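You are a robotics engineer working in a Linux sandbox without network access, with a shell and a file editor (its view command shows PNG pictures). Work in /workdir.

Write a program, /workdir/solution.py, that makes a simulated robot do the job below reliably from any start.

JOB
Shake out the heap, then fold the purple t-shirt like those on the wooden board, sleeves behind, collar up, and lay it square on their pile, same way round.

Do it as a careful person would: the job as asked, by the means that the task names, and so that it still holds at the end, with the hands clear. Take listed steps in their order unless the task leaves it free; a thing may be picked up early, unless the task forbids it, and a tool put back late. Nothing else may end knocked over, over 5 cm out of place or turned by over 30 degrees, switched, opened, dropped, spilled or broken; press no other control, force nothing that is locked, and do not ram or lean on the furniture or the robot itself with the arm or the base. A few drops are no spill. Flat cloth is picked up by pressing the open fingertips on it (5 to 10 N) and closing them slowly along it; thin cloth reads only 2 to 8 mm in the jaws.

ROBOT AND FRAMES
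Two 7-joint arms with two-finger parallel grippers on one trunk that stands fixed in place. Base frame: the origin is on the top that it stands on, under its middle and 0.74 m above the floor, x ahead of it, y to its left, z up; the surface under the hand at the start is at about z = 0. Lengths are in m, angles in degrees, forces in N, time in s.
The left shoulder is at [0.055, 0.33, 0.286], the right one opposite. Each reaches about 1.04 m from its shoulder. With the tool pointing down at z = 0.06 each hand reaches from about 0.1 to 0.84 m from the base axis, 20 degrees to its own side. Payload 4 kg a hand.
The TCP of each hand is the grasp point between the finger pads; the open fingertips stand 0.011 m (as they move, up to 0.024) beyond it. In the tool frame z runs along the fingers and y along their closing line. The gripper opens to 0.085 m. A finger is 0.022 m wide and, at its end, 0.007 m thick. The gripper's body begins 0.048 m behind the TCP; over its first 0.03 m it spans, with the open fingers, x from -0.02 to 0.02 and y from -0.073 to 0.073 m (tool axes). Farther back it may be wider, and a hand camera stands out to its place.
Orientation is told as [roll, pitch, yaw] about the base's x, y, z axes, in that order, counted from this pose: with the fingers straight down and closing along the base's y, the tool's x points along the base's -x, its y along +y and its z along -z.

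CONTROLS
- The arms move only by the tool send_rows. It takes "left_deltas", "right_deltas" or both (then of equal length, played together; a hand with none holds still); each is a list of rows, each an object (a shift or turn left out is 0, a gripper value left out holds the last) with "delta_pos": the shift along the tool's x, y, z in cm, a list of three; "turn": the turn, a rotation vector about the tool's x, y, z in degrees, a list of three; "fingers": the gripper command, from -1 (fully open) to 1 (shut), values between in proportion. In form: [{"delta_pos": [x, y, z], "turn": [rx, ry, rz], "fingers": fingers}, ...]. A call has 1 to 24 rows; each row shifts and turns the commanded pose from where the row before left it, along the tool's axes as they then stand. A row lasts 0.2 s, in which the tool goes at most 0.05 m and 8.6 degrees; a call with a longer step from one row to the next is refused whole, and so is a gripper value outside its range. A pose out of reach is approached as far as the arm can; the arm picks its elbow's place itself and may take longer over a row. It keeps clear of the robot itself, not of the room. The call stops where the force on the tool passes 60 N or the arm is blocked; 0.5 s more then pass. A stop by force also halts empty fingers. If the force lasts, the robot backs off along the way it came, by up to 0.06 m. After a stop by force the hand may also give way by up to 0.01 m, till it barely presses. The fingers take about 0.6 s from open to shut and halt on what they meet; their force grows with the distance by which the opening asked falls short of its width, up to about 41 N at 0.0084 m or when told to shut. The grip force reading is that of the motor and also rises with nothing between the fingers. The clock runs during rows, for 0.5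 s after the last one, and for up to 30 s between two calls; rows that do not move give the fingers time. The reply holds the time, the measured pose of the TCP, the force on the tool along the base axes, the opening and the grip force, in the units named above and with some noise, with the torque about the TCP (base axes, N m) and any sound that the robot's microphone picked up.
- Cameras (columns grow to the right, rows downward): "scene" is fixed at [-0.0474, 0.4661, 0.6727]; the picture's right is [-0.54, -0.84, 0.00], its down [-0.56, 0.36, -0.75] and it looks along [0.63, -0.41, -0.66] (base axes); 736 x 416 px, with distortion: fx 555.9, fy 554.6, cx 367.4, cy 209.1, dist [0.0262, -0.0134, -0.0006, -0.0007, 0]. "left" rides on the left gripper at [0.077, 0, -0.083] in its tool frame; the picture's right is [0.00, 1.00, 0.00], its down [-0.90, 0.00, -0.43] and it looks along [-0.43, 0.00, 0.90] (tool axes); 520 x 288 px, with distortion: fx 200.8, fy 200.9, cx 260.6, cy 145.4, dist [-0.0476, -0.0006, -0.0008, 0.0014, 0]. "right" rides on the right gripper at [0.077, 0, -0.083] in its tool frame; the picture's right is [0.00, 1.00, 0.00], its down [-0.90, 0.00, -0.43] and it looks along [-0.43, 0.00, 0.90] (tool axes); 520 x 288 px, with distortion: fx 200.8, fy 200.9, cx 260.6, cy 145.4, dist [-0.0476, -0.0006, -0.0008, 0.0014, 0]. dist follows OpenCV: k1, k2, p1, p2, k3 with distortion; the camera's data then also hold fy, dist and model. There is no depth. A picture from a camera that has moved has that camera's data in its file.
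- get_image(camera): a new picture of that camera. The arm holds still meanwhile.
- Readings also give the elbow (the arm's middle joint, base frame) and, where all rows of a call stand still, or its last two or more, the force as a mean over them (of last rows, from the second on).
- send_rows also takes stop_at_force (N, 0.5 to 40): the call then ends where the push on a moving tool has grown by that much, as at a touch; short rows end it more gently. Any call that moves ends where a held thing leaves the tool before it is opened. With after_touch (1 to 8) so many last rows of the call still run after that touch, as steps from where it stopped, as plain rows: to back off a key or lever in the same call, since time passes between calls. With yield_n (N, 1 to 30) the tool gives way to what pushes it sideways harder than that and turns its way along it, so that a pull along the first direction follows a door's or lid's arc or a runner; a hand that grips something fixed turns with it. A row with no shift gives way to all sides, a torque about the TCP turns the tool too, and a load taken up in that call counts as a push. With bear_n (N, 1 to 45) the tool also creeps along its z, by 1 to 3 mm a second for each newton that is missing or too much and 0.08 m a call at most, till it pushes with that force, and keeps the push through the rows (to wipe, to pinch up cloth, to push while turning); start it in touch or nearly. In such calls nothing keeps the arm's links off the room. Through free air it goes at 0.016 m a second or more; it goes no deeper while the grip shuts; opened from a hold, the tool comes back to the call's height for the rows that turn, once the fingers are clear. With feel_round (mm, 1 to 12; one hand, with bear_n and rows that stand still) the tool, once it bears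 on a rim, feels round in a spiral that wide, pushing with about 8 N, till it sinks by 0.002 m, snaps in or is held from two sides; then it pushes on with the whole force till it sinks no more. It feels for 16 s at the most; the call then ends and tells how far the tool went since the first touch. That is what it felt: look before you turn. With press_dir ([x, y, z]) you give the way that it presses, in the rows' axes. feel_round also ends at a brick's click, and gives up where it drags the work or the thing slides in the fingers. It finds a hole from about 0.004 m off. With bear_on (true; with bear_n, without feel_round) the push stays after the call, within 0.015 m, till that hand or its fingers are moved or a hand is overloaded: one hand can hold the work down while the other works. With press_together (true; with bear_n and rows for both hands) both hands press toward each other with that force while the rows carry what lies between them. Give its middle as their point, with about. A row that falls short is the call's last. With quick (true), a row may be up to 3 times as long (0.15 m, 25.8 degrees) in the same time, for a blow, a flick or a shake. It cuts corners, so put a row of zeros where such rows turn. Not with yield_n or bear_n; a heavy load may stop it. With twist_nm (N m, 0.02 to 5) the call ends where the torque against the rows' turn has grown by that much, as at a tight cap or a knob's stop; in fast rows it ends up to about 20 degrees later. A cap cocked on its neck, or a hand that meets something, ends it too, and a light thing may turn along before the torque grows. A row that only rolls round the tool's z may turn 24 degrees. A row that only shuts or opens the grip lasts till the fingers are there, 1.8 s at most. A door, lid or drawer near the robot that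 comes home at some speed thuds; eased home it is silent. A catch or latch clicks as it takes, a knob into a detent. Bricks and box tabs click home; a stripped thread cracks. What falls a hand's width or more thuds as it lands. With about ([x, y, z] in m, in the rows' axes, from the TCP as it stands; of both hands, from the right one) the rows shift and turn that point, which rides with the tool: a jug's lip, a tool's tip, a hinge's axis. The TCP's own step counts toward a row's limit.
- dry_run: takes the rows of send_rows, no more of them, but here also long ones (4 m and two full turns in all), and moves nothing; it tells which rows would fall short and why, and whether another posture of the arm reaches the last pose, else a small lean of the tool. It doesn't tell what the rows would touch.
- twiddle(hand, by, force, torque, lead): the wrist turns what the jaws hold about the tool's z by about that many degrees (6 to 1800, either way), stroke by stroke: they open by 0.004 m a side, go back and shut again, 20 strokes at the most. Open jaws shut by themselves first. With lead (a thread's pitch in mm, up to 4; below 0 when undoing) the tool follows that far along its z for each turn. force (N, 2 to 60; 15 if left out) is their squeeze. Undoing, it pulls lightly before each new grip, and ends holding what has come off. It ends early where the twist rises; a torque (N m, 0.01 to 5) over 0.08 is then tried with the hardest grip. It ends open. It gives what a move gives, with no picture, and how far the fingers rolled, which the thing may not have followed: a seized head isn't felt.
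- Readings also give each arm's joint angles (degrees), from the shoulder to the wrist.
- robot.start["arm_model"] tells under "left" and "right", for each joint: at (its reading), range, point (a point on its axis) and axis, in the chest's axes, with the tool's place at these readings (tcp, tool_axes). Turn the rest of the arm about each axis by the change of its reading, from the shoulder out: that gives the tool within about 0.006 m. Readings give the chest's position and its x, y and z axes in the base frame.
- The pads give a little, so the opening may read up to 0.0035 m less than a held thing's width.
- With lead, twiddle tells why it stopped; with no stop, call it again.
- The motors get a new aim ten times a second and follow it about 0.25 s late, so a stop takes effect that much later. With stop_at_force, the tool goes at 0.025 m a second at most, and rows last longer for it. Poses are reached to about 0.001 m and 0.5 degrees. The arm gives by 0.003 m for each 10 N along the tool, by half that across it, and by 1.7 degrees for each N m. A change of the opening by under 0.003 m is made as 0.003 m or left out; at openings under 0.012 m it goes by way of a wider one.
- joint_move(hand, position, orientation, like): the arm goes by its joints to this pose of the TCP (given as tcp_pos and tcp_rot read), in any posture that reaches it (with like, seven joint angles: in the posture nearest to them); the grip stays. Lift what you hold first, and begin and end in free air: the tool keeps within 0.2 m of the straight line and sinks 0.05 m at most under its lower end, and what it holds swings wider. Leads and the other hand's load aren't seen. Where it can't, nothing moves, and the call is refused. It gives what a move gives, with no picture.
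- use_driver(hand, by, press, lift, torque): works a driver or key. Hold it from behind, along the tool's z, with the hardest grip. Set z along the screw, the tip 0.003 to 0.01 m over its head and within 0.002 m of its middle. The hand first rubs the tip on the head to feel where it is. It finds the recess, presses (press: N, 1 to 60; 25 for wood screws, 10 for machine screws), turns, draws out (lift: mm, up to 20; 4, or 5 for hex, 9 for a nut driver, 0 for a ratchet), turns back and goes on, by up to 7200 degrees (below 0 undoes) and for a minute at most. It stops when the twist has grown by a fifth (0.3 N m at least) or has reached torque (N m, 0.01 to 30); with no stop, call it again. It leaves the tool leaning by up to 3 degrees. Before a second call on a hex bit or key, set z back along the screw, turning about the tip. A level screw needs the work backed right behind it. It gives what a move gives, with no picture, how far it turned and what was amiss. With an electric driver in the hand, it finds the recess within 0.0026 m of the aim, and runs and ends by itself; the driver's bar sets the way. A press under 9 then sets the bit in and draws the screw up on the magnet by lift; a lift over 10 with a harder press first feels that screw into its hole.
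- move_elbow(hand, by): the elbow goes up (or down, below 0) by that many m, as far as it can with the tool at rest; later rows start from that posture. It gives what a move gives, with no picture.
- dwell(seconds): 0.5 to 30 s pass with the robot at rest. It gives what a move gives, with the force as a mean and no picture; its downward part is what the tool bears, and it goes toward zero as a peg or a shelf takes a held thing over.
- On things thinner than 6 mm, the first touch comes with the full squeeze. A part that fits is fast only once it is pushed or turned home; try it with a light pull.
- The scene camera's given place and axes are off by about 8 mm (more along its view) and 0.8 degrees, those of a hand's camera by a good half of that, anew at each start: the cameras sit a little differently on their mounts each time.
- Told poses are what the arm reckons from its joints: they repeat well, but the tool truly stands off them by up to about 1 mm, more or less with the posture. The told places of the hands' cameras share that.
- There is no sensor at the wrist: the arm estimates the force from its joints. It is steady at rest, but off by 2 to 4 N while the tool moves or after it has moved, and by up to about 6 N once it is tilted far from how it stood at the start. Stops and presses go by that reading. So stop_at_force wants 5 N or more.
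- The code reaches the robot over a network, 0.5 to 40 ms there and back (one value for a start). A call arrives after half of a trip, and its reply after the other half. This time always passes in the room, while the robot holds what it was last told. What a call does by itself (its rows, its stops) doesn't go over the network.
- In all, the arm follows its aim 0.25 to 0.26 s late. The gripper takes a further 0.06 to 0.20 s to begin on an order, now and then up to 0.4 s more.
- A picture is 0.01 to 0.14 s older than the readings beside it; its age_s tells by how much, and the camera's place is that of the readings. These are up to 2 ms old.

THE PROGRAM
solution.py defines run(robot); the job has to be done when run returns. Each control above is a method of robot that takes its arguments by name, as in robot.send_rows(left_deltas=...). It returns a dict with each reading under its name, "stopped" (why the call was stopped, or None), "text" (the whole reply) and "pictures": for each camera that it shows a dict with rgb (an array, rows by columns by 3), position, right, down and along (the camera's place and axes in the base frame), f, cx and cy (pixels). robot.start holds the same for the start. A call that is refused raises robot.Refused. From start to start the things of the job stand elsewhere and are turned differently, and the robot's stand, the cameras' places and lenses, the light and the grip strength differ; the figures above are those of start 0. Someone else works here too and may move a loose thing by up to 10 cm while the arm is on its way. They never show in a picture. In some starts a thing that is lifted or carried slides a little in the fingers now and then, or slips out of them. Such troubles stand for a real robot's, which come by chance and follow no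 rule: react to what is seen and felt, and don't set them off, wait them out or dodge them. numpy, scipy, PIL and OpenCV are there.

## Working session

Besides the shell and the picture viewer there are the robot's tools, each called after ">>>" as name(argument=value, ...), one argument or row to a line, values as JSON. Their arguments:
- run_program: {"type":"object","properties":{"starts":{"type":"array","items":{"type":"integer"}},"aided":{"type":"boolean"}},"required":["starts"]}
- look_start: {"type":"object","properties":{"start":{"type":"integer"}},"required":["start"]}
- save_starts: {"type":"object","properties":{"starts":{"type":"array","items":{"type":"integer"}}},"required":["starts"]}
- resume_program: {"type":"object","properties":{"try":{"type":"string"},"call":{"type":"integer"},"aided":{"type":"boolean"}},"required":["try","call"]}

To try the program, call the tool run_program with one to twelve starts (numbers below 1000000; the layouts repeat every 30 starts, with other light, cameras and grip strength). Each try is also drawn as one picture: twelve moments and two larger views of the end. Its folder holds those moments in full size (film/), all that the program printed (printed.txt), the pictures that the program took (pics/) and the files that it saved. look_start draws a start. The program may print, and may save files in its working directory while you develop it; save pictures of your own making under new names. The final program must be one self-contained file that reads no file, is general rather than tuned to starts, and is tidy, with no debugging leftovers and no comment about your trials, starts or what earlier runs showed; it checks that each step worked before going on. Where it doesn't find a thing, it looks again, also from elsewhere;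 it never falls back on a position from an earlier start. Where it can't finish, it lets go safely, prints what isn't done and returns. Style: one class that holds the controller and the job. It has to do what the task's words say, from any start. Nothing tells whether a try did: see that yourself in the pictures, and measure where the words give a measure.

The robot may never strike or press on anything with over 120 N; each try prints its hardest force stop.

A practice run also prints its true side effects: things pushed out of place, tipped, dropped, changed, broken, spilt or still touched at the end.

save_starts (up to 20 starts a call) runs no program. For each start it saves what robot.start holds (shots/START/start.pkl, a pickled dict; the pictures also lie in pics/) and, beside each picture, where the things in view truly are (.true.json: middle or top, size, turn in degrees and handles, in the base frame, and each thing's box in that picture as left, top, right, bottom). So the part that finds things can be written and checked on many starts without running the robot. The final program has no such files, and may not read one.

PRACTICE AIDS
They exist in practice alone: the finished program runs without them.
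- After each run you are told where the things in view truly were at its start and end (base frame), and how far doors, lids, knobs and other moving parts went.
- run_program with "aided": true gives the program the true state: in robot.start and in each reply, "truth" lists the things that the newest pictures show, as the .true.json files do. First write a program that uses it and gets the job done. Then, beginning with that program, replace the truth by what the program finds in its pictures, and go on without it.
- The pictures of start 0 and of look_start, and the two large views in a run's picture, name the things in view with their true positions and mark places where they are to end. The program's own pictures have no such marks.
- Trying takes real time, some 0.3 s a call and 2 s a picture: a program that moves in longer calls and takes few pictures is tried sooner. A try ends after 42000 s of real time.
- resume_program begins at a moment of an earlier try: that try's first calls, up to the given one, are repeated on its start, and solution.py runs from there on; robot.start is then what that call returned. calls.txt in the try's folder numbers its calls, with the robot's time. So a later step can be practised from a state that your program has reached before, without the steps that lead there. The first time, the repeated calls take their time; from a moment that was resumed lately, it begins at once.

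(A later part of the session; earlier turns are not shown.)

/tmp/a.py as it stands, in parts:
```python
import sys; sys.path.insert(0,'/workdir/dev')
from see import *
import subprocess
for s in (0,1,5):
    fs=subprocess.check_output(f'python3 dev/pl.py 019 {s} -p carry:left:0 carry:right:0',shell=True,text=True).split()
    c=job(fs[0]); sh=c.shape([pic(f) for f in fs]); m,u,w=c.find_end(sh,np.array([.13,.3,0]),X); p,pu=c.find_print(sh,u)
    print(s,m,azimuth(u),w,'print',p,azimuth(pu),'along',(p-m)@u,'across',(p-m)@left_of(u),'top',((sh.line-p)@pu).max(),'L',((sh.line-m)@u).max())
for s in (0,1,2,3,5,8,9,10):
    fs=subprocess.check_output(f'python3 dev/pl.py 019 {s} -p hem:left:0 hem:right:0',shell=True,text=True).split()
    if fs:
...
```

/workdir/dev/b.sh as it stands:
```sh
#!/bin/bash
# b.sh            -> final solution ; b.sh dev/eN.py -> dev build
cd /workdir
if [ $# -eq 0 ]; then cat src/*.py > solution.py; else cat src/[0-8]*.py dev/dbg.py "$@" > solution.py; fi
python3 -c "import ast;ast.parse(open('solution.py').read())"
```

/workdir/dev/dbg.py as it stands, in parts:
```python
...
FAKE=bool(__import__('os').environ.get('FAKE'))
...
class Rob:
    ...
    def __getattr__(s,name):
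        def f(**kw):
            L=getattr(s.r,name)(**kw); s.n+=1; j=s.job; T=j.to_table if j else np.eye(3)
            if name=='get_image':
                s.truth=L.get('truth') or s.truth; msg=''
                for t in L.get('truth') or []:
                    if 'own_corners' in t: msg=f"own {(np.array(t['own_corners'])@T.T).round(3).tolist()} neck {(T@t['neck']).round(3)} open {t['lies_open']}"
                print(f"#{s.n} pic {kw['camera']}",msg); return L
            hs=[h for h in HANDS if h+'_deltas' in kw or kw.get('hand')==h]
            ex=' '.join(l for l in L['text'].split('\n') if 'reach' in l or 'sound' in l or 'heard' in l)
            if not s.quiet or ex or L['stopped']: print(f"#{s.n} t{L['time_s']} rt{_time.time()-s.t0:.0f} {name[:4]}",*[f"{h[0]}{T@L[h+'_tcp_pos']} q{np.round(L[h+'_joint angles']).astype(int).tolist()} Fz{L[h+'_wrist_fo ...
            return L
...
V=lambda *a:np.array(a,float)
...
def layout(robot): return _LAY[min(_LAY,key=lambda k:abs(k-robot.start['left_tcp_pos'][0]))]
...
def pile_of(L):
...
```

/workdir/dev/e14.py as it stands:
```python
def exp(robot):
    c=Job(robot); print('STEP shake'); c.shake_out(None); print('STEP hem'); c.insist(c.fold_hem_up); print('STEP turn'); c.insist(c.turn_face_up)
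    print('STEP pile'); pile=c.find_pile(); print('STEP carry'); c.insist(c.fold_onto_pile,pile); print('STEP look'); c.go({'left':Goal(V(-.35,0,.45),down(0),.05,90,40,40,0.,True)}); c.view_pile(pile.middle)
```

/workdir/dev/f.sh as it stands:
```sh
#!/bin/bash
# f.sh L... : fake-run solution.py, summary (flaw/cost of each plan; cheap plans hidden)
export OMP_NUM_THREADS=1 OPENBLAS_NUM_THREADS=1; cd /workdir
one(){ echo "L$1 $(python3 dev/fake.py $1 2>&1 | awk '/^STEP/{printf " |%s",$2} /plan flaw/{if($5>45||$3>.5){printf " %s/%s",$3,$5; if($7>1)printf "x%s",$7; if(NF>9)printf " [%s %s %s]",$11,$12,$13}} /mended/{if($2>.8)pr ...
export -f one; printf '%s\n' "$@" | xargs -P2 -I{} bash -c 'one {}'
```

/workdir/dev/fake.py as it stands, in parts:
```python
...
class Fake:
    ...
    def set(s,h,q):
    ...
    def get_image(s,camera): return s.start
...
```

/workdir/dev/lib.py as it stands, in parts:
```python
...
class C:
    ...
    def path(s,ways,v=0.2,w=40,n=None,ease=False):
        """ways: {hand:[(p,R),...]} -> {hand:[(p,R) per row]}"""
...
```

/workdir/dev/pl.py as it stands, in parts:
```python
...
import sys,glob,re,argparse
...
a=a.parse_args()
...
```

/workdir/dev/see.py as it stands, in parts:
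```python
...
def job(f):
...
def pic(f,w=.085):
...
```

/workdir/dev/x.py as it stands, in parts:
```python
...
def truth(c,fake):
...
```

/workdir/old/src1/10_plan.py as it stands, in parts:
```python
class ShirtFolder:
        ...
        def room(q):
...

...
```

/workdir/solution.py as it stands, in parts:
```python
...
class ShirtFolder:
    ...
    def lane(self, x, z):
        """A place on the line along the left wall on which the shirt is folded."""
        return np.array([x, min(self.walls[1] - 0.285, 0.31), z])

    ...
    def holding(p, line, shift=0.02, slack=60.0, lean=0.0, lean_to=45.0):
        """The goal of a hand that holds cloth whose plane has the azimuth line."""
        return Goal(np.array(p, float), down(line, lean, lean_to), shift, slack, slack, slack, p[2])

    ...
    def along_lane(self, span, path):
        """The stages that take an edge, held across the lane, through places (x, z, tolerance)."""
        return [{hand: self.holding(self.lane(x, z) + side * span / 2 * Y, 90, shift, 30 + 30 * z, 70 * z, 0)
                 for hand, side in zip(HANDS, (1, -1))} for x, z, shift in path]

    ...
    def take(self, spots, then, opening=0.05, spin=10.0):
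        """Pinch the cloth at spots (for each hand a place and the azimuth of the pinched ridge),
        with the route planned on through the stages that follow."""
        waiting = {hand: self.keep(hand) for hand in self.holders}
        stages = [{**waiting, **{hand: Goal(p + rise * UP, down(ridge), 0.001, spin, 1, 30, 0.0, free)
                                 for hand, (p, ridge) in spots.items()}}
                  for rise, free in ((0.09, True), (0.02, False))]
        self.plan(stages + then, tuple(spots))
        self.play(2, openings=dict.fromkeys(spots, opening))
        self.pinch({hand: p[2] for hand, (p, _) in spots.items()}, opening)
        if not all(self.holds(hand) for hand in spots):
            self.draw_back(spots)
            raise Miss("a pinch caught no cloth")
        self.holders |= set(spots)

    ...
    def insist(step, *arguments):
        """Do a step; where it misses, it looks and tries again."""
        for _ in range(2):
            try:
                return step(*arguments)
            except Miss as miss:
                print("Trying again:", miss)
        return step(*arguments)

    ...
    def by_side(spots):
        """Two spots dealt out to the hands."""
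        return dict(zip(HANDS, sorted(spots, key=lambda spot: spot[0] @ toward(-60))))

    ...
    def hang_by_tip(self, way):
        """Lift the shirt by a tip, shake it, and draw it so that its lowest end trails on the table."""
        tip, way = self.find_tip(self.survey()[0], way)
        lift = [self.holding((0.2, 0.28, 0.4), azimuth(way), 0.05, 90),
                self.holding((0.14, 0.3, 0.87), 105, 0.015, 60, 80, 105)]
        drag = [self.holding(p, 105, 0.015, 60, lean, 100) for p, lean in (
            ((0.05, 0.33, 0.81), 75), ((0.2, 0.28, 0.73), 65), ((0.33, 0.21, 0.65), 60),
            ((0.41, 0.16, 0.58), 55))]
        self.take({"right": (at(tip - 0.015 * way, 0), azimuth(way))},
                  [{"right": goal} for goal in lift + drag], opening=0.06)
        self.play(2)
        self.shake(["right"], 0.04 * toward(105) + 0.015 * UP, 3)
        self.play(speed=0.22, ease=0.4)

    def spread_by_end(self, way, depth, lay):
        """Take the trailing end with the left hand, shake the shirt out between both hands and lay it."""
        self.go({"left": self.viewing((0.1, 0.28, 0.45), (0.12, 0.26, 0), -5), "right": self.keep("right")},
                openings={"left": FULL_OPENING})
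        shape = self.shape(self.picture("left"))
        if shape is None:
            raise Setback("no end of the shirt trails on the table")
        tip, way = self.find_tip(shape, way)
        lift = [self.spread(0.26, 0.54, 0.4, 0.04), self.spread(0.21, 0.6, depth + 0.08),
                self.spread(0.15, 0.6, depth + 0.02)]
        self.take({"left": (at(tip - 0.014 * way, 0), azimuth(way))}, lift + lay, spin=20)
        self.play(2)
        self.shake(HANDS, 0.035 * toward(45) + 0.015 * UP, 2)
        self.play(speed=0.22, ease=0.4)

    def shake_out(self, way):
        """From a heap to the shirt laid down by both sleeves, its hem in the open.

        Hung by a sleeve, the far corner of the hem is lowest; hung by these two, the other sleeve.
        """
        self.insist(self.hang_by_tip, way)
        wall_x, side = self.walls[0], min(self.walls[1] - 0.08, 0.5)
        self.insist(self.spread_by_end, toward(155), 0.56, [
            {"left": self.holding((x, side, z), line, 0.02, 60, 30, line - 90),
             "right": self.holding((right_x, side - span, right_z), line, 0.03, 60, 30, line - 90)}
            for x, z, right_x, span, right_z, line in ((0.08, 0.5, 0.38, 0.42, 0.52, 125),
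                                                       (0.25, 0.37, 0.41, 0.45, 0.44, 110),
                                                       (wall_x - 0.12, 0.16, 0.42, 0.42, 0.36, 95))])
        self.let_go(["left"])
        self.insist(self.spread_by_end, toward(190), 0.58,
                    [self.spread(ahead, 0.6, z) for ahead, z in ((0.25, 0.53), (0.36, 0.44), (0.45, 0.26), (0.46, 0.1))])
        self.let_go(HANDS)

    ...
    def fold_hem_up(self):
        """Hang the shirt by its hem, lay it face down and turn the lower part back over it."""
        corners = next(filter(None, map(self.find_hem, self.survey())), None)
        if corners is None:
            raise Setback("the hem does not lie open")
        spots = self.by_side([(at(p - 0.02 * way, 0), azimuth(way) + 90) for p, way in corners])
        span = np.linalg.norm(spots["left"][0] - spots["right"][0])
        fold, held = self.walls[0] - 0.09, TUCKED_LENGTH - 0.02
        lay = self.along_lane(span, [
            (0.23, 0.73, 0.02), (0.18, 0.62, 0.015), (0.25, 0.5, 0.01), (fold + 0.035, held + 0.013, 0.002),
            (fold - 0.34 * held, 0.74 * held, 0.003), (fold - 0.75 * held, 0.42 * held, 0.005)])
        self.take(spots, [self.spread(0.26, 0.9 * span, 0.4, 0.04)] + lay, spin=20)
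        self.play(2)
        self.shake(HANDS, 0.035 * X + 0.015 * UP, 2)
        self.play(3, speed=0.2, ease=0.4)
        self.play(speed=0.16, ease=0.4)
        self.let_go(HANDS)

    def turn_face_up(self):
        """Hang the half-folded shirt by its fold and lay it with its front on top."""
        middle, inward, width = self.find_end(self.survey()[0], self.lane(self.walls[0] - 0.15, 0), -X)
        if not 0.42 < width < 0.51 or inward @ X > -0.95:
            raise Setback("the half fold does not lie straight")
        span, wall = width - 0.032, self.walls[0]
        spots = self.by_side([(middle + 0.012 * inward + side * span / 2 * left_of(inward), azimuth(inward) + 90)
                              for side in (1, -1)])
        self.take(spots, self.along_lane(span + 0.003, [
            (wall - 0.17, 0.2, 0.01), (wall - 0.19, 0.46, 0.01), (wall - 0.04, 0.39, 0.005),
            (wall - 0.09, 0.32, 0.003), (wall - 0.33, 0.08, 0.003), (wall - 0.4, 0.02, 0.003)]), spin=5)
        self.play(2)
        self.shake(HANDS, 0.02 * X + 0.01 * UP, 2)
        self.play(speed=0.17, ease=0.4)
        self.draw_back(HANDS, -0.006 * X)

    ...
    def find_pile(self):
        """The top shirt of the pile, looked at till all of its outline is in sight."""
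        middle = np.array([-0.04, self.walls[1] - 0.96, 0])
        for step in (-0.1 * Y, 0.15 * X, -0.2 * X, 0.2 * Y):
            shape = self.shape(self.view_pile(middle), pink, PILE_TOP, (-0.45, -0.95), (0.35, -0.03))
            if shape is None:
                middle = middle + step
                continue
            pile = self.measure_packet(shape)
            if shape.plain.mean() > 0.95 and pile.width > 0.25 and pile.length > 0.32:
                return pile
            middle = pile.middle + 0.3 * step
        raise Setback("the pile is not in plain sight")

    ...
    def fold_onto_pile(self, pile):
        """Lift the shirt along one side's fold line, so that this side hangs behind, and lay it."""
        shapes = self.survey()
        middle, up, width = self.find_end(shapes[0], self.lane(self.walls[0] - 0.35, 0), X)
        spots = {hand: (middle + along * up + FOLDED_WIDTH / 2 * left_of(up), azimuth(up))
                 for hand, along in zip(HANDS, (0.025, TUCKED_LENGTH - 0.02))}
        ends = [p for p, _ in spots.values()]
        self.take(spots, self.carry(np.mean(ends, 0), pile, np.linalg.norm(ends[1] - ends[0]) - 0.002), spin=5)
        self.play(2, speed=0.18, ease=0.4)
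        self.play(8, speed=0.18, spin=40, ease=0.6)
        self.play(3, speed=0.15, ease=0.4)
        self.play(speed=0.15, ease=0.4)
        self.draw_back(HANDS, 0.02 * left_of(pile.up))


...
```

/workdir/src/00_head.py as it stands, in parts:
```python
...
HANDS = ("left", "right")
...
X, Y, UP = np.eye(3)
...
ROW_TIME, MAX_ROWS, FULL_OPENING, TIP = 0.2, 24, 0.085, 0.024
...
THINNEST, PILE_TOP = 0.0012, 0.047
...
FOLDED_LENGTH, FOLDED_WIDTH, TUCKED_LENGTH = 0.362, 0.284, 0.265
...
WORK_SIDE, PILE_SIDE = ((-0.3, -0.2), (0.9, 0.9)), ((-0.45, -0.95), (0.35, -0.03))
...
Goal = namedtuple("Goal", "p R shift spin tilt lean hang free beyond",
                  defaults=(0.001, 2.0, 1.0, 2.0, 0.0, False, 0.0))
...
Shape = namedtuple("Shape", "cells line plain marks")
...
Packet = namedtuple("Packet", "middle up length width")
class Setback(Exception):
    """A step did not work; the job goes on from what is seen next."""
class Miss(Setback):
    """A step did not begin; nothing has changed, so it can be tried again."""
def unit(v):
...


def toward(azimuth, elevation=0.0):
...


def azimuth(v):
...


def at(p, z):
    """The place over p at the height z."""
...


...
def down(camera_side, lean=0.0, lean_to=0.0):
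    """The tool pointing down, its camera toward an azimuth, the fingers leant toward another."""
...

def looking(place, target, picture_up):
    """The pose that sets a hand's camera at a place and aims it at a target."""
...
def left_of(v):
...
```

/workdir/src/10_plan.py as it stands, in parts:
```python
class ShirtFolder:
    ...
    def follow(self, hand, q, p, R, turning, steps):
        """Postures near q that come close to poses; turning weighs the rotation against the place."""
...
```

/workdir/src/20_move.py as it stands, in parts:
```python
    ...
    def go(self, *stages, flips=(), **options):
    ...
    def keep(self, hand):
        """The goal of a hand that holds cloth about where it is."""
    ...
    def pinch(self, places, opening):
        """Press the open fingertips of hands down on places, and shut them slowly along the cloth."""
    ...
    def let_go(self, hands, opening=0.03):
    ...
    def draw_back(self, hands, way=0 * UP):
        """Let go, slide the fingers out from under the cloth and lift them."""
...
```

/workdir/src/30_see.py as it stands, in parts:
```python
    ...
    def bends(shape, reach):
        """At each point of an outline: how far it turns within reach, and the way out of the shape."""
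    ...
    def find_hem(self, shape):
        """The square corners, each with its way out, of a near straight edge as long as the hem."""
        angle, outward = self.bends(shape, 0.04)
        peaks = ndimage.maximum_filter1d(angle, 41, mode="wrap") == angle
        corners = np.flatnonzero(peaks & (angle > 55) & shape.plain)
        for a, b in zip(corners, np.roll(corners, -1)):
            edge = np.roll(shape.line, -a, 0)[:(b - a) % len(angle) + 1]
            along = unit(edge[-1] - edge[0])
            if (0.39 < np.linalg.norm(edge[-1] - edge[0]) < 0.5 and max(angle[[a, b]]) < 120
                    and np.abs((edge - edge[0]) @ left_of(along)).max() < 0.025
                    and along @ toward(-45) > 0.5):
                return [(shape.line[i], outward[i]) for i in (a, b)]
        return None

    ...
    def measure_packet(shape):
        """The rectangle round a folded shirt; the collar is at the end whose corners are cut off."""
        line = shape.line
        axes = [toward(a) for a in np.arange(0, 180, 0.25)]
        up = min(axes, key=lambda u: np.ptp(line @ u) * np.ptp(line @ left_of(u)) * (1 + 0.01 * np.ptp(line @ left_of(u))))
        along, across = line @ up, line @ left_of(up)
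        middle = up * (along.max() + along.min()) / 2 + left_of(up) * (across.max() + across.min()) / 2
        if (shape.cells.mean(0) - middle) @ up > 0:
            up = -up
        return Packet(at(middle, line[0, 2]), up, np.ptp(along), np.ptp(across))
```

View /workdir/pics/t.png

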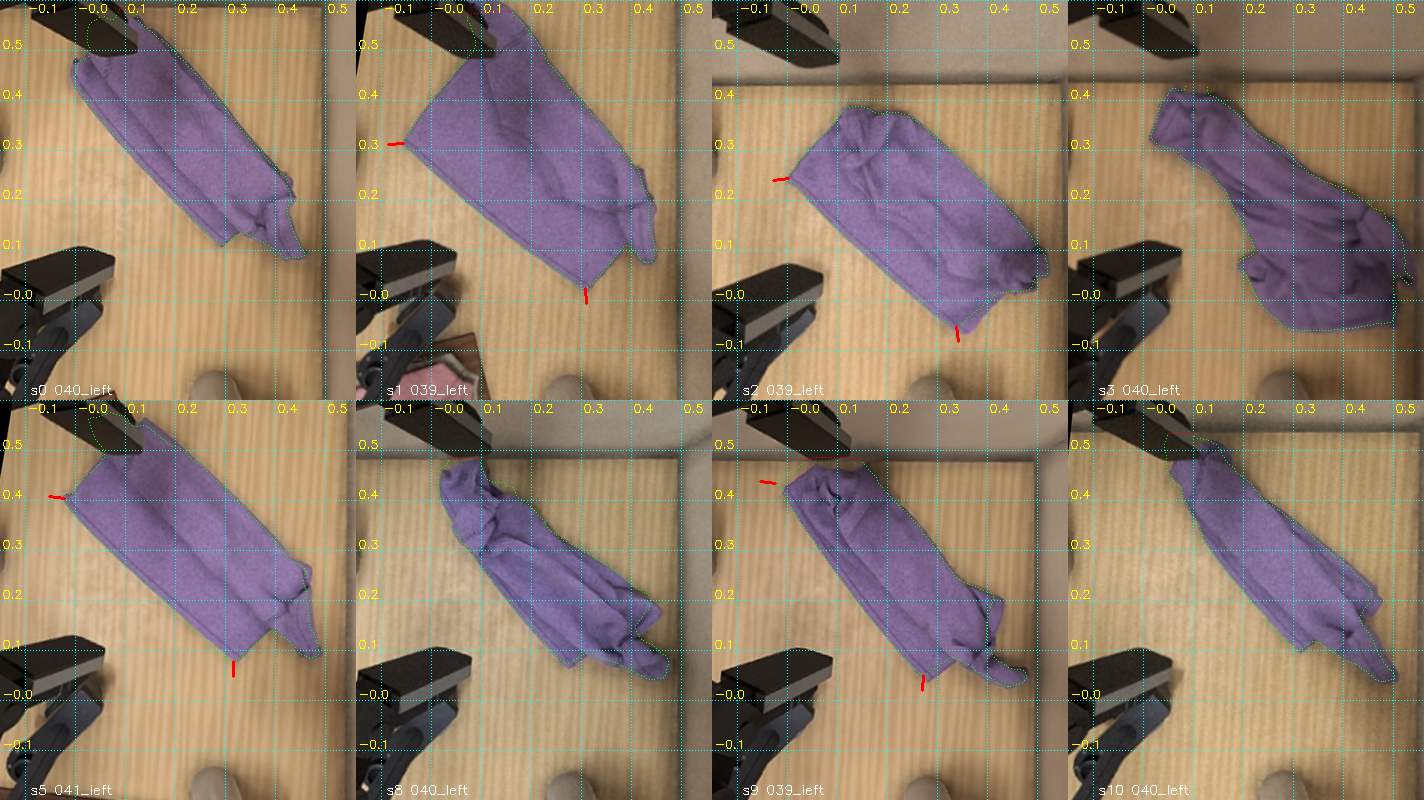

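```bash
cd /workdir && cat > src/40_job.py <<'EOF'
    # ---------------------------------------------------------------- handling

    def lane(self, x, z):
        """A place on the line along the left wall on which the shirt is folded."""
        return np.array([x, min(self.walls[1] - 0.285, 0.31), z])

    @staticmethod
    def holding(p, line, shift=0.02, slack=60.0, lean=0.0, lean_to=45.0):
        """The goal of a hand that holds cloth whose plane has the azimuth line."""
        return Goal(np.array(p, float), down(line, lean, lean_to), shift, slack, slack, slack, p[2])

    def spread(self, ahead, span, z, shift=0.012):
        """The goals of both hands as they hold the shirt across the corner, as wide as there is room."""
        far, middle = (at(self.walls - 0.08, 0) @ toward(a) for a in (45, 135))
        ahead = min(ahead, far - 0.13)
        lefts = np.clip(np.clip(0.8 * middle, -0.05, 0.04) + np.array([span, -span]) / 2,
                        middle - far + ahead, middle + far - ahead)
        return {hand: self.holding(ahead * toward(45) + left * toward(135) + z * UP, 135, shift, 45,
                                   np.interp(z, [0.3, 0.7], [0, 50])) for hand, left in zip(HANDS, lefts)}

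    def along_lane(self, span, path):
        """The stages that take an edge, held across the lane, through places (x, z, tolerance)."""
        return [{hand: self.holding(self.lane(x, z) + side * span / 2 * Y, 90, shift, 30 + 30 * z, 70 * z, 0)
                 for hand, side in zip(HANDS, (1, -1))} for x, z, shift in path]

    def look(self, views, **options):
        """The shape in the pictures of hands, each from a view (place, target, the picture's way up)."""
        self.go({**{hand: self.keep(hand) for hand in self.holders},
                 **{hand: Goal(*looking(place, np.array(target, float), toward(up)), 0.03, 25, 12, 8, 0.0, True)
                    for hand, (place, target, up) in views.items()}},
                openings=dict.fromkeys(views, FULL_OPENING))
        return self.shape([self.picture(hand) for hand in views], **options)

    def survey(self):
        """The shirt as the free hands see it from above the corner."""
        views = {"left": ((0.14, 0.30, 0.55), (0.14, 0.27, 0), -5),
                 "right": ((0.29, 0.07, 0.55), (0.26, 0.15, 0), 95)}
        shape = self.look({"left": ((0.1, 0.28, 0.45), (0.12, 0.26, 0), -5)} if self.holders else views)
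        if shape is None:
            raise Setback("the shirt is not on the table in the corner")
        return shape

    def take(self, spots, then, shape=None, opening=0.05, spin=10.0):
        """Pinch the cloth at spots (for each hand a place and the azimuth of the pinched ridge), with
        the route planned on through the stages that follow. Spots on a shape get a second, close look."""
        waiting = {hand: self.keep(hand) for hand in self.holders}
        stages = [{**waiting, **{hand: Goal(p + rise * UP, down(ridge), 0.001, spin, 1, 20, 0.0, free)
                                 for hand, (p, ridge) in spots.items()}}
                  for rise, free in ((0.09, True), (0.03, False))]
        self.plan(stages + then, tuple(spots))
        places = {hand: p for hand, (p, _) in spots.items()}
        if shape:
            self.play(1, openings=dict.fromkeys(spots, FULL_OPENING))
            places = {hand: self.seen_close(hand, p, shape) for hand, p in places.items()}
        self.play(1 if shape else 2, openings=dict.fromkeys(spots, opening))
        self.pinch(places, opening)
        if not all(self.holds(hand) for hand in spots):
            self.draw_back(spots)
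            raise Miss("a pinch caught no cloth")
        self.holders |= set(spots)

    @staticmethod
    def insist(step, *arguments):
        """Do a step; where it misses, it looks and tries again."""
        for _ in range(2):
            try:
                return step(*arguments)
            except Miss as miss:
                print("Trying again:", miss)
        return step(*arguments)

    @staticmethod
    def by_side(spots):
        """Two spots dealt out to the hands."""
        return dict(zip(HANDS, sorted(spots, key=lambda spot: spot[0] @ toward(-60))))

    # ---------------------------------------------------------------- shaking out

    def hang_by_tip(self):
        """Lift the shirt by a tip, shake it, and draw it so that its lowest end trails on the table."""
        lift = [self.holding((0.2, 0.26, 0.4), 105, 0.05, 90),
                self.holding((0.14, 0.3, 0.87), 105, 0.015, 60, 80, 105)]
        drag = [self.holding(p, 105, 0.015, 60, lean, 100) for p, lean in (
            ((0.05, 0.33, 0.81), 75), ((0.2, 0.28, 0.73), 65), ((0.33, 0.21, 0.65), 60),
            ((0.41, 0.16, 0.58), 55))]
        stages = [{"right": goal} for goal in lift + drag]
        if self.holders:
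            self.plan([{"right": self.keep("right")._replace(free=True)}] + stages)
            self.play(1)
        else:
            shape = self.survey()
            tip, way = self.find_tip(shape, self.sleeve_side)
            stages[0]["right"] = lift[0]._replace(R=down(azimuth(way)))
            self.take({"right": (at(tip - 0.015 * way, 0), azimuth(way))}, stages, shape, 0.06)
        self.play(2)
        self.shake(["right"], 0.04 * toward(105) + 0.015 * UP, 3)
        self.play(speed=0.22, ease=0.4)

    def spread_by_end(self, way, height, lay):
        """Take the trailing end with the left hand, shake the shirt out between both hands and lay it."""
        shape = self.survey()
        tip, way = self.find_tip(shape, way)
        lift = [self.spread(0.26, 0.54, 0.4, 0.04), self.spread(0.21, 0.59, height)]
        self.take({"left": (at(tip - 0.014 * way, 0), azimuth(way))}, lift + lay, shape, spin=20)
        self.play(2)
        self.shake(HANDS, 0.035 * toward(45) + 0.015 * UP, 2)
        self.play(speed=0.22, ease=0.4)
        self.let_go(["left"])

    def shake_out(self):
        """From a heap to the shirt laid down by both sleeves, its hem in the open.

        Hung by a sleeve, the far corner of the hem is lowest; hung by these two, the other sleeve.
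        """
        side = min(self.walls[1] - 0.08, 0.5)
        by_corner = [self.spread(0.15, 0.6, 0.58)] + [
            {"left": self.holding((x, side, z), line, 0.02, 60, 30, line - 90),
             "right": self.holding((right_x, side - span, right_z), line, 0.03, 60, 30, line - 90)}
            for x, z, right_x, span, right_z, line in ((0.08, 0.5, 0.38, 0.42, 0.52, 125),
                                                       (0.25, 0.37, 0.41, 0.45, 0.44, 110),
                                                       (self.walls[0] - 0.12, 0.16, 0.42, 0.42, 0.36, 95))]
        by_sleeves = [self.spread(*stage) for stage in (
            (0.14, 0.58, 0.55), (0.24, 0.58, 0.44), (0.34, 0.56, 0.33), (0.44, 0.45, 0.21), (0.5, 0.4, 0.1))]
        for _ in range(2):
            self.insist(self.hang_by_tip)
            self.insist(self.spread_by_end, toward(155), 0.64, by_corner)
            self.insist(self.spread_by_end, toward(190), 0.66, by_sleeves)
            if self.find_hem(self.survey()):
                self.sleeve_side = toward(-20)
                return self.let_go(["right"])
        self.sleeve_side = toward(110)
        raise Setback("the hem does not lie open")

    # ---------------------------------------------------------------- folding

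    def fold_hem_up(self):
        """Hang the shirt by its hem, lay it face down and turn the lower part back over it."""
        shape = self.survey()
        corners = self.find_hem(shape)
        if corners is None:
            raise Setback("the hem does not lie open")
        spots = self.by_side([(at(p - 0.02 * way, 0), azimuth(way) + 90) for p, way in corners])
        span = np.linalg.norm(spots["left"][0] - spots["right"][0])
        fold, flap = self.walls[0] - 0.1, TUCKED_LENGTH
        lay = self.along_lane(span, [
            (0.2, 0.73, 0.02), (fold - 0.28, 0.62, 0.015), (fold - 0.2, 0.51, 0.01), (fold + 0.035, flap, 0.002),
            (fold - 0.03, flap - 0.012, 0.002), (fold - 0.22, 0.09, 0.003), (fold - flap + 0.005, 0.04, 0.003)])
        self.take(spots, [self.spread(0.26, 0.9 * span, 0.4, 0.04)] + lay, shape, spin=20)
        self.sleeve_side = toward(-110)
        self.play(2)
        self.shake(HANDS, 0.035 * X + 0.015 * UP, 2)
        self.play(3, speed=0.2, ease=0.4)
        self.play(speed=0.16, ease=0.4)
        self.draw_back(HANDS)

    def turn_face_up(self):
        """Hang the half-folded shirt by its fold and lay it with its front on top."""
        shape, wall = self.survey(), self.walls[0]
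        middle, inward, width = self.find_end(shape, self.lane(wall - 0.15, 0), -X)
        if not 0.42 < width < 0.51 or inward @ X > -0.95:
            raise Setback("the half fold does not lie straight")
        span, end = width - 0.032, max(wall - 0.44, 0.085)
        spots = self.by_side([(middle + 0.005 * inward + side * span / 2 * left_of(inward), azimuth(inward) + 90)
                              for side in (1, -1)])
        self.take(spots, self.along_lane(span + 0.003, [
            (wall - 0.17, 0.2, 0.01), (wall - 0.19, 0.46, 0.01), (wall - 0.035, 0.43, 0.005),
            (wall - 0.035, 0.375, 0.003), (wall - 0.075, 0.335, 0.003), (wall - 0.085, 0.28, 0.003),
            (end + 0.06, 0.06, 0.003), (end, 0.02, 0.003)]), shape, 0.04, 5)
        self.sleeve_side = toward(-60)
        self.play(2)
        self.shake(HANDS, 0.02 * X + 0.01 * UP, 2)
        self.play(speed=0.17, ease=0.4)
        self.draw_back(HANDS, -0.006 * X)

    def look_behind(self, middle, colour, z):
        """A shape on the pile's side of the table, as the right hand sees it from above a place."""
        return self.look({"right": (at(middle + 0.06 * X - 0.06 * Y, 0.5), middle, 200)},
                         colour=colour, z=z, area=PILE_SIDE)

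    def find_pile(self):
        """The top shirt of the pile, looked at till all of its outline is in sight."""
        middle = np.array([-0.04, self.walls[1] - 0.96, 0])
        for step in (-0.1 * Y, 0.15 * X, -0.2 * X, 0.2 * Y):
            shape = self.look_behind(middle, pink, PILE_TOP)
            if shape is None:
                middle = middle + step
                continue
            pile = self.measure_packet(shape)
            if shape.plain.mean() > 0.95 and pile.width > 0.25 and pile.length > 0.32:
                return pile
            middle = pile.middle + 0.3 * step
        raise Setback("the pile is not in plain sight")

    def measure_half(self, leeway):
        """The packet that the half-folded shirt will give, if that will be neat."""
        shape = self.survey()
        end, inward, width = self.find_end(shape, self.lane(self.walls[0] - 0.35, 0), X)
        chest = self.find_print(shape, inward)
        if chest is None:
            self.sleeve_side = toward(60)
            raise Setback("the shirt's front is not on top")
        up = unit(inward + chest[1])
        aside = (chest[0] - end) @ left_of(up)
        length = ((shape.line - end) @ up).max()
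        faults = [(length - FOLDED_LENGTH) / 0.014, (azimuth(chest[1]) - azimuth(inward)) / 4,
                  aside / 0.02, (width - 0.47) / 0.03]
        if np.abs(faults).max() > leeway:
            raise Setback("the half fold is not neat")
        return Packet(end + aside * left_of(up) + length / 2 * up, up, length, FOLDED_WIDTH)

    def carry(self, start, span, end, up):
        """The stages that take a lifted ridge from start, over the mast, and lay it down along up at end.

        The arms stand on both sides of the mast, so the right hand has to pass over its top. The lay
        goes across the pile and back, which folds the second side under.
        """
        def ridge(middle, line, shift, slack, leans):
            return {hand: Goal(middle + side * span / 2 * toward(line), down(line, lean, line + 90),
                               shift, slack, slack, slack, min(0.5, middle[2]), False, beyond)
                    for hand, side, lean, beyond in zip(HANDS, (-1, 1), leans, (0.025, 0.11))}

        line, across = azimuth(up), left_of(up)
        above = end - 0.08 * across - 0.03 * up + 0.53 * UP
        over = [(start + (0, -0.07, 0.25), 0, 0.01, 25, (0, 0)), (start + (0, -0.09, 0.55), 0, 0.03, 60, (-20, 20)),
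                ((0.1, 0.14, 0.66), 30, 0.05, 120, (-45, 60)), ((-0.1, 0.07, 0.86), 45, 0.04, 120, (-75, 85)),
                ((-0.21, -0.01, 0.96), 53, 0.03, 120, (-95, 95)), ((-0.29, -0.09, 0.98), 50, 0.02, 120, (-100, 100)),
                ((-0.36, -0.17, 0.94), 46, 0.02, 120, (-100, 100)), ((-0.35, -0.26, 0.85), 42, 0.03, 120, (-95, 95)),
                ((above + (-0.35, -0.28, 0.82)) / 2, 20 + line / 2, 0.05, 120, (-75, 60)),
                (above, line + 8, 0.035, 80, (-60, 0))]
        lay = [(end + back * across + z * UP, line, shift, slack, (-slack, 0)) for back, z, shift, slack in (
            (-0.075, 0.485, 0.008, 60), (-0.18, 0.38, 0.003, 55), (-0.295, 0.27, 0.002, 55),
            (-0.17, 0.19, 0.002, 45), (-0.06, 0.1, 0.002, 30), (0, 0.02, 0.0015, 20))]
        return [ridge(*stage) for stage in over + lay]

    def fold_onto_pile(self, pile, leeway):
        """Lift the shirt along one side's fold line, so that this side hangs behind, and lay it."""
        packet, stations = self.measure_half(leeway), np.array([0.025, TUCKED_LENGTH - 0.025])
        ends = (packet.middle + packet.width / 2 * left_of(packet.up)
                + (stations - packet.length / 2)[:, None] * packet.up)
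        end = (pile.middle + (packet.width / 2 - 0.029) * left_of(pile.up)
               + (stations.mean() - packet.length / 2) * pile.up)
        self.take({hand: (p, azimuth(packet.up)) for hand, p in zip(HANDS, ends)},
                  self.carry(ends.mean(0), np.ptp(stations) - 0.002, end, pile.up), spin=5)
        self.play(2, speed=0.18, ease=0.4)
        self.play(8, speed=0.18, spin=40, ease=0.6)
        self.play(3, speed=0.15, ease=0.4)
        self.play(speed=0.15, ease=0.4)
        self.draw_back(HANDS, 0.02 * left_of(pile.up))
        self.go({"left": Goal(np.array([-0.35, 0, 0.45]), down(0), 0.05, 90, 40, 40, 0.0, True)})

    def inspect(self, pile, leeway):
        shape = self.look_behind(pile.middle, purple, PILE_TOP + 0.008)

    def put_down(self):
        """Lay what a hand still holds in the corner, and let go."""
        held = [hand for hand in HANDS if self.holds(hand)][-1:]
        self.holders = set(held)
        self.let_go([hand for hand in HANDS if hand not in held])
        for hand in held:
            self.go({hand: self.holding((0.18, 0.2, 0.45), 135, 0.05, 90)._replace(free=True)},
                    {hand: self.holding((0.33, 0.25, 0.12), 135, 0.03, 60)})
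            self.let_go(held)

    def work(self):
        for attempt in range(ROUNDS):
            leeway = 1 + attempt / 5
            try:
                self.shake_out()
                self.insist(self.fold_hem_up)
                self.insist(self.turn_face_up)
                pile = self.find_pile()
                self.insist(self.fold_onto_pile, pile, leeway)
                self.inspect(pile, leeway)
                return print("The shirt lies folded on the pile.")
            except Setback as setback:
                print("Starting over:", setback)
                self.put_down()
        print("Not done: the shirt does not lie neatly folded on the pile.")
EOF
cat > dev/j.py <<'EOF'
class Job(Dev):
    def survey(s):
        r=super().survey()
        if not s.holders: s.snap()
        return r
    def snap(s):
        if not FAKE: s.robot.get_image(camera='scene')
    def shake(s,*a,**k):
        super().shake(*a,**k); s.snap()
    def take(s,spots,*a,**k):
        print('TAKE',{h:(p.round(3).tolist(),round(r)) for h,(p,r) in spots.items()}); super().take(spots,*a,**k)
    def seen_close(s,h,p,sh):
        r=super().seen_close(h,p,sh); print('CLOSE',h,(r-p)[:2]); return r
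    def plan(s,*a,**k):
        super().plan(*a,**k)
        if _os.environ.get('V'):
            for i in np.cumsum(s.route[2])-1: print('     ',s.route[0][i].round().astype(int))
    def play(s,*a,**k):
        super().play(*a,**k)
        if not FAKE and s.holders:
            if s.aim['left'][0][1]<-.1: s.picture('left'); s.picture('right')
            elif k.get('ease'): s.snap()
    def find_end(s,*a):
        r=super().find_end(*a); print('END',r[0],round(azimuth(r[1]),1),round(r[2],3)); s.end=r; return r
    def find_print(s,sh,up):
        r=super().find_print(sh,up)
        if r:
            m,u,w=s.end; b=unit(u+r[1]); print('HALF skew %.1f aside %.3f print %.3f L %.3f W %.3f'%(azimuth(r[1])-azimuth(u),(r[0]-m)@left_of(b),(r[0]-m)@b,((sh.line-m)@b).max(),w))
        return r
    def find_pile(s):
        print('STEP pile'); r=super().find_pile(); print('PILE',r.middle,azimuth(r.up),r.length,r.width); return r
    def hang_by_tip(s): print('STEP tip'); return super().hang_by_tip()
    def spread_by_end(s,w,*a): print('STEP diag' if w[1]>0 else 'STEP ab'); return super().spread_by_end(w,*a)
    def fold_hem_up(s): print('STEP hem'); return super().fold_hem_up()
    def turn_face_up(s): print('STEP turn'); return super().turn_face_up()
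    def fold_onto_pile(s,*a): print('STEP carry'); return super().fold_onto_pile(*a)
    def inspect(s,*a): print('STEP look'); return super().inspect(*a)
    def put_down(s,*a): print('STEP down'); return super().put_down(*a)
if FAKE:
    class Job(Job):
        def holds(s,h): return True
        def picture(s,h,reply=None): return super().picture(h,reply) if reply else None
        def shape(s,*a,**k): return Shape(None,None,np.ones(3),None)
        def seen_close(s,h,p,sh): return p
        def find_tip(s,sh,way=None):
            if way is None: return s.to_table@s.robot.truth[0]['own_corners'][2],toward(-10)
            return (V(.09,.31,0),toward(155)) if way[1]>0 else (V(.08,s.lane(0,0)[1]+.05,0),toward(190))
        def find_hem(s,sh):
            s.hems=getattr(s,'hems',0)+1
            if s.hems<=int(_os.environ.get('NOHEM',0)): return None
            return [(at(g.p,0),toward(225-45*k)) for k,g in zip((1,-1),s.spread(.17,.47,0).values())]
        def find_end(s,sh,m,i): return s.lane(s.walls[0]-.1,0),i,.47
        def measure_half(s,l): s.survey(); return Packet(s.lane(max(s.walls[0]-.44,.085)+.18,0),X,.36,FOLDED_WIDTH)
        def inspect(s,pile,l): print('STEP look'); s.look_behind(pile.middle,purple,0)
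        def measure_packet(s,sh):
            L=layout(s.robot); pc,pa=pile_of(L) if L in _PILES else (V(-.05,s.walls[1]-.96,.047),0)
            return Packet(pc,toward(pa),.35,.28)


EOF
cat > dev/e15.py <<'EOF'
ROUNDS=1
def exp(robot):
    c=Job(robot); f=c.measure_half; c.measure_half=lambda l:f(2.5); c.work()
EOF
python3 - <<'EOF'
p='/workdir/src/30_see.py'; s=open(p).read()
s=s.replace('''        angle, outward = self.bends(shape, 0.04)
        peaks = ndimage.maximum_filter1d(angle, 41, mode="wrap") == angle''','''        angle, outward = self.bends(shape, 0.03)
        peaks = ndimage.maximum_filter1d(angle, 31, mode="wrap") == angle''')
s=s.replace('''        if (shape.cells.mean(0) - middle) @ up > 0:''','''        if (shape.cells.mean(0) - middle - 0.002 * X) @ up > 0:''')
open(p,'w').write(s)
EOF
python3 /tmp/a.py | tail -8 | cut -c1-200; sed -i 's/\/^(ERR|NOTE)\//\/^(ERR|NOTE|Start|Trying|Trace)\//' dev/f.sh; dev/b.sh dev/j.py dev/e15.py; time dev/f.sh 0 1 2 3 5 8 9 10
```

```text
0 None 
1 [(array([-0.05524222,  0.31588198,  0.003     ]), array([-0.99690663, -0.07859495,  0.        ])), (array([0.308     , 0.02315158, 0.003     ]), array([ 0.09905611, -0.99508185, -0.        ]))] 
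2 [(array([0.00315996, 0.24319925, 0.003     ]), array([-0.99057405, -0.13697828,  0.        ])), (array([ 0.33999557, -0.05380308,  0.003     ]), array([ 0.15340199, -0.98816387, -0.        ]))] 
3 None 
5 [(array([-0.02170681,  0.40269073,  0.003     ]), array([-0.98692584,  0.16117501, -0.        ])), (array([0.31604517, 0.07708322, 0.003     ]), array([-0.0049327 , -0.99998783,  0.        ]))] 
8 None 
9 [(array([-0.02259937,  0.43456076,  0.003     ]), array([-0.99163924,  0.12904116, -0.        ])), (array([0.27072352, 0.04988608, 0.003     ]), array([-0.12275166, -0.99243742,  0.        ]))] 
10 None 
L0  |tip |diag 0.40/60 |ab 0.53/78 |hem 0.71/305x2 |turn 0.27/89 |pile |carry 0.64/437x2 |look
L1  |tip |diag 0.40/60 |ab 0.56/82 |hem 1.19/767x6 [29/59 Rp1:4.2 Rp2:-3.2] Trying again: there is no room for a move |hem 0.59/250x5 |turn 0.26/73 |pile |carry 0.59/445 |look
L2  |tip |diag 0.38/60 |ab 0.52/87 |hem 0.72/376x2 |turn 0.42/193 |pile |carry 0.79/862x3 [49/84 Rpost17:3.5 Rtwz0:-3.1] 0.19/74 |look 0.23/49
L3  |tip |diag 0.42/52 |ab 0.51/86 |hem 0.69/387x2 |turn 0.47/261 |pile |carry 0.55/691x3 |look
L5  |tip |diag 0.40/58 |ab 0.53/72 |hem 1.29/468x6 [13/58 Rlim3:4.8 RR4:4.5] Trying again: there is no room for a move |hem 0.55/269 |turn 0.23/80 |pile |carry 0.50/631 |look
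L8  |tip |diag 0.42/67 |ab 0.51/112 |hem 0.80/370x3 [11/58 Rlim3:4.9 RR4:-2.6] |turn 0.45/167 |pile |carry 0.37/604x3 |look
L9  |tip |diag 0.39/60 |ab 0.50/97 |hem 0.79/331x3 [13/58 RR0:-2.8 RR2:-2.1] |turn 0.53/169 |pile |carry 0.32/576x2 |look
L10  |tip |diag 0.39/55 |ab 0.47/84 |hem 0.59/245x2 |turn 0.34/119 |pile |carry 0.74/592x2 |look
real	1m38.731s
user	3m10.542s
sys	0m2.317s
```

```bash
cd /workdir && sed -i 's/0.001, spin, 1, 20, 0.0, free)/0.001, spin, 1, 15 + spin, 0.0, free)/' src/40_job.py && cat > /tmp/a.py <<'EOF'
import sys; sys.path.insert(0,'/workdir/dev')
from see import *
import subprocess
for s in (0,):
    fs=subprocess.check_output(f'python3 dev/pl.py 019 {s} -p hem:left:0 hem:right:0',shell=True,text=True).split()
    c=job(fs[0]); sh=c.shape([pic(f) for f in fs]); angle,o=c.bends(sh,.03); pk=np.flatnonzero((ndimage.maximum_filter1d(angle,31,mode='wrap')==angle)&(angle>30))
    for i in pk: print(i,sh.line[i].round(3),angle[i].round(),sh.plain[i])
EOF
python3 /tmp/a.py;  dev/b.sh dev/j.py dev/e15.py; time dev/f.sh 1 5 8 9
```

```text
18 [0.458 0.089 0.003] 104.0 True
100 [0.423 0.243 0.003] 35.0 True
338 [0.102 0.584 0.003] 78.0 False
376 [0.041 0.561 0.003] 52.0 True
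431 [0.005 0.47  0.003] 39.0 True
450 [-0.001  0.433  0.003] 44.0 True
671 [0.296 0.11  0.003] 71.0 True
L5  |tip |diag 0.40/57 |ab 0.54/69 |hem 0.71/253x3 |turn 0.25/74 |pile |carry 0.71/717x2 |look
L1  |tip |diag 0.41/56 |ab 0.57/80 |hem 1.16/691x6 [29/59 Rp1:4.1 Rp2:-3.4] Trying again: there is no room for a move |hem 0.96/388x6 [12/59 Rlim3:5.6 RR4:1.7] |turn 0.28/87 |pile |carry 0.57/437 |look
L8  |tip |diag 0.42/63 |ab 0.50/97 |hem 0.76/319x3 [13/58 RR0:2.7 RR2:-1.8] |turn 0.38/167 |pile |carry 0.38/568x3 |look
L9  |tip |diag 0.39/58 |ab 0.50/97 |hem 0.79/431x3 [13/58 RR0:-2.8 LR2:-2.6] |turn 0.38/46 0.64/269 |pile 0.35/48 |carry 0.56/799x2 0.32/47 |look
real	0m57.470s
user	1m41.644s
sys	0m1.333s
```

```bash
cd /workdir
cp -r src old/src_ctx7a
```

```text
(no output)
```

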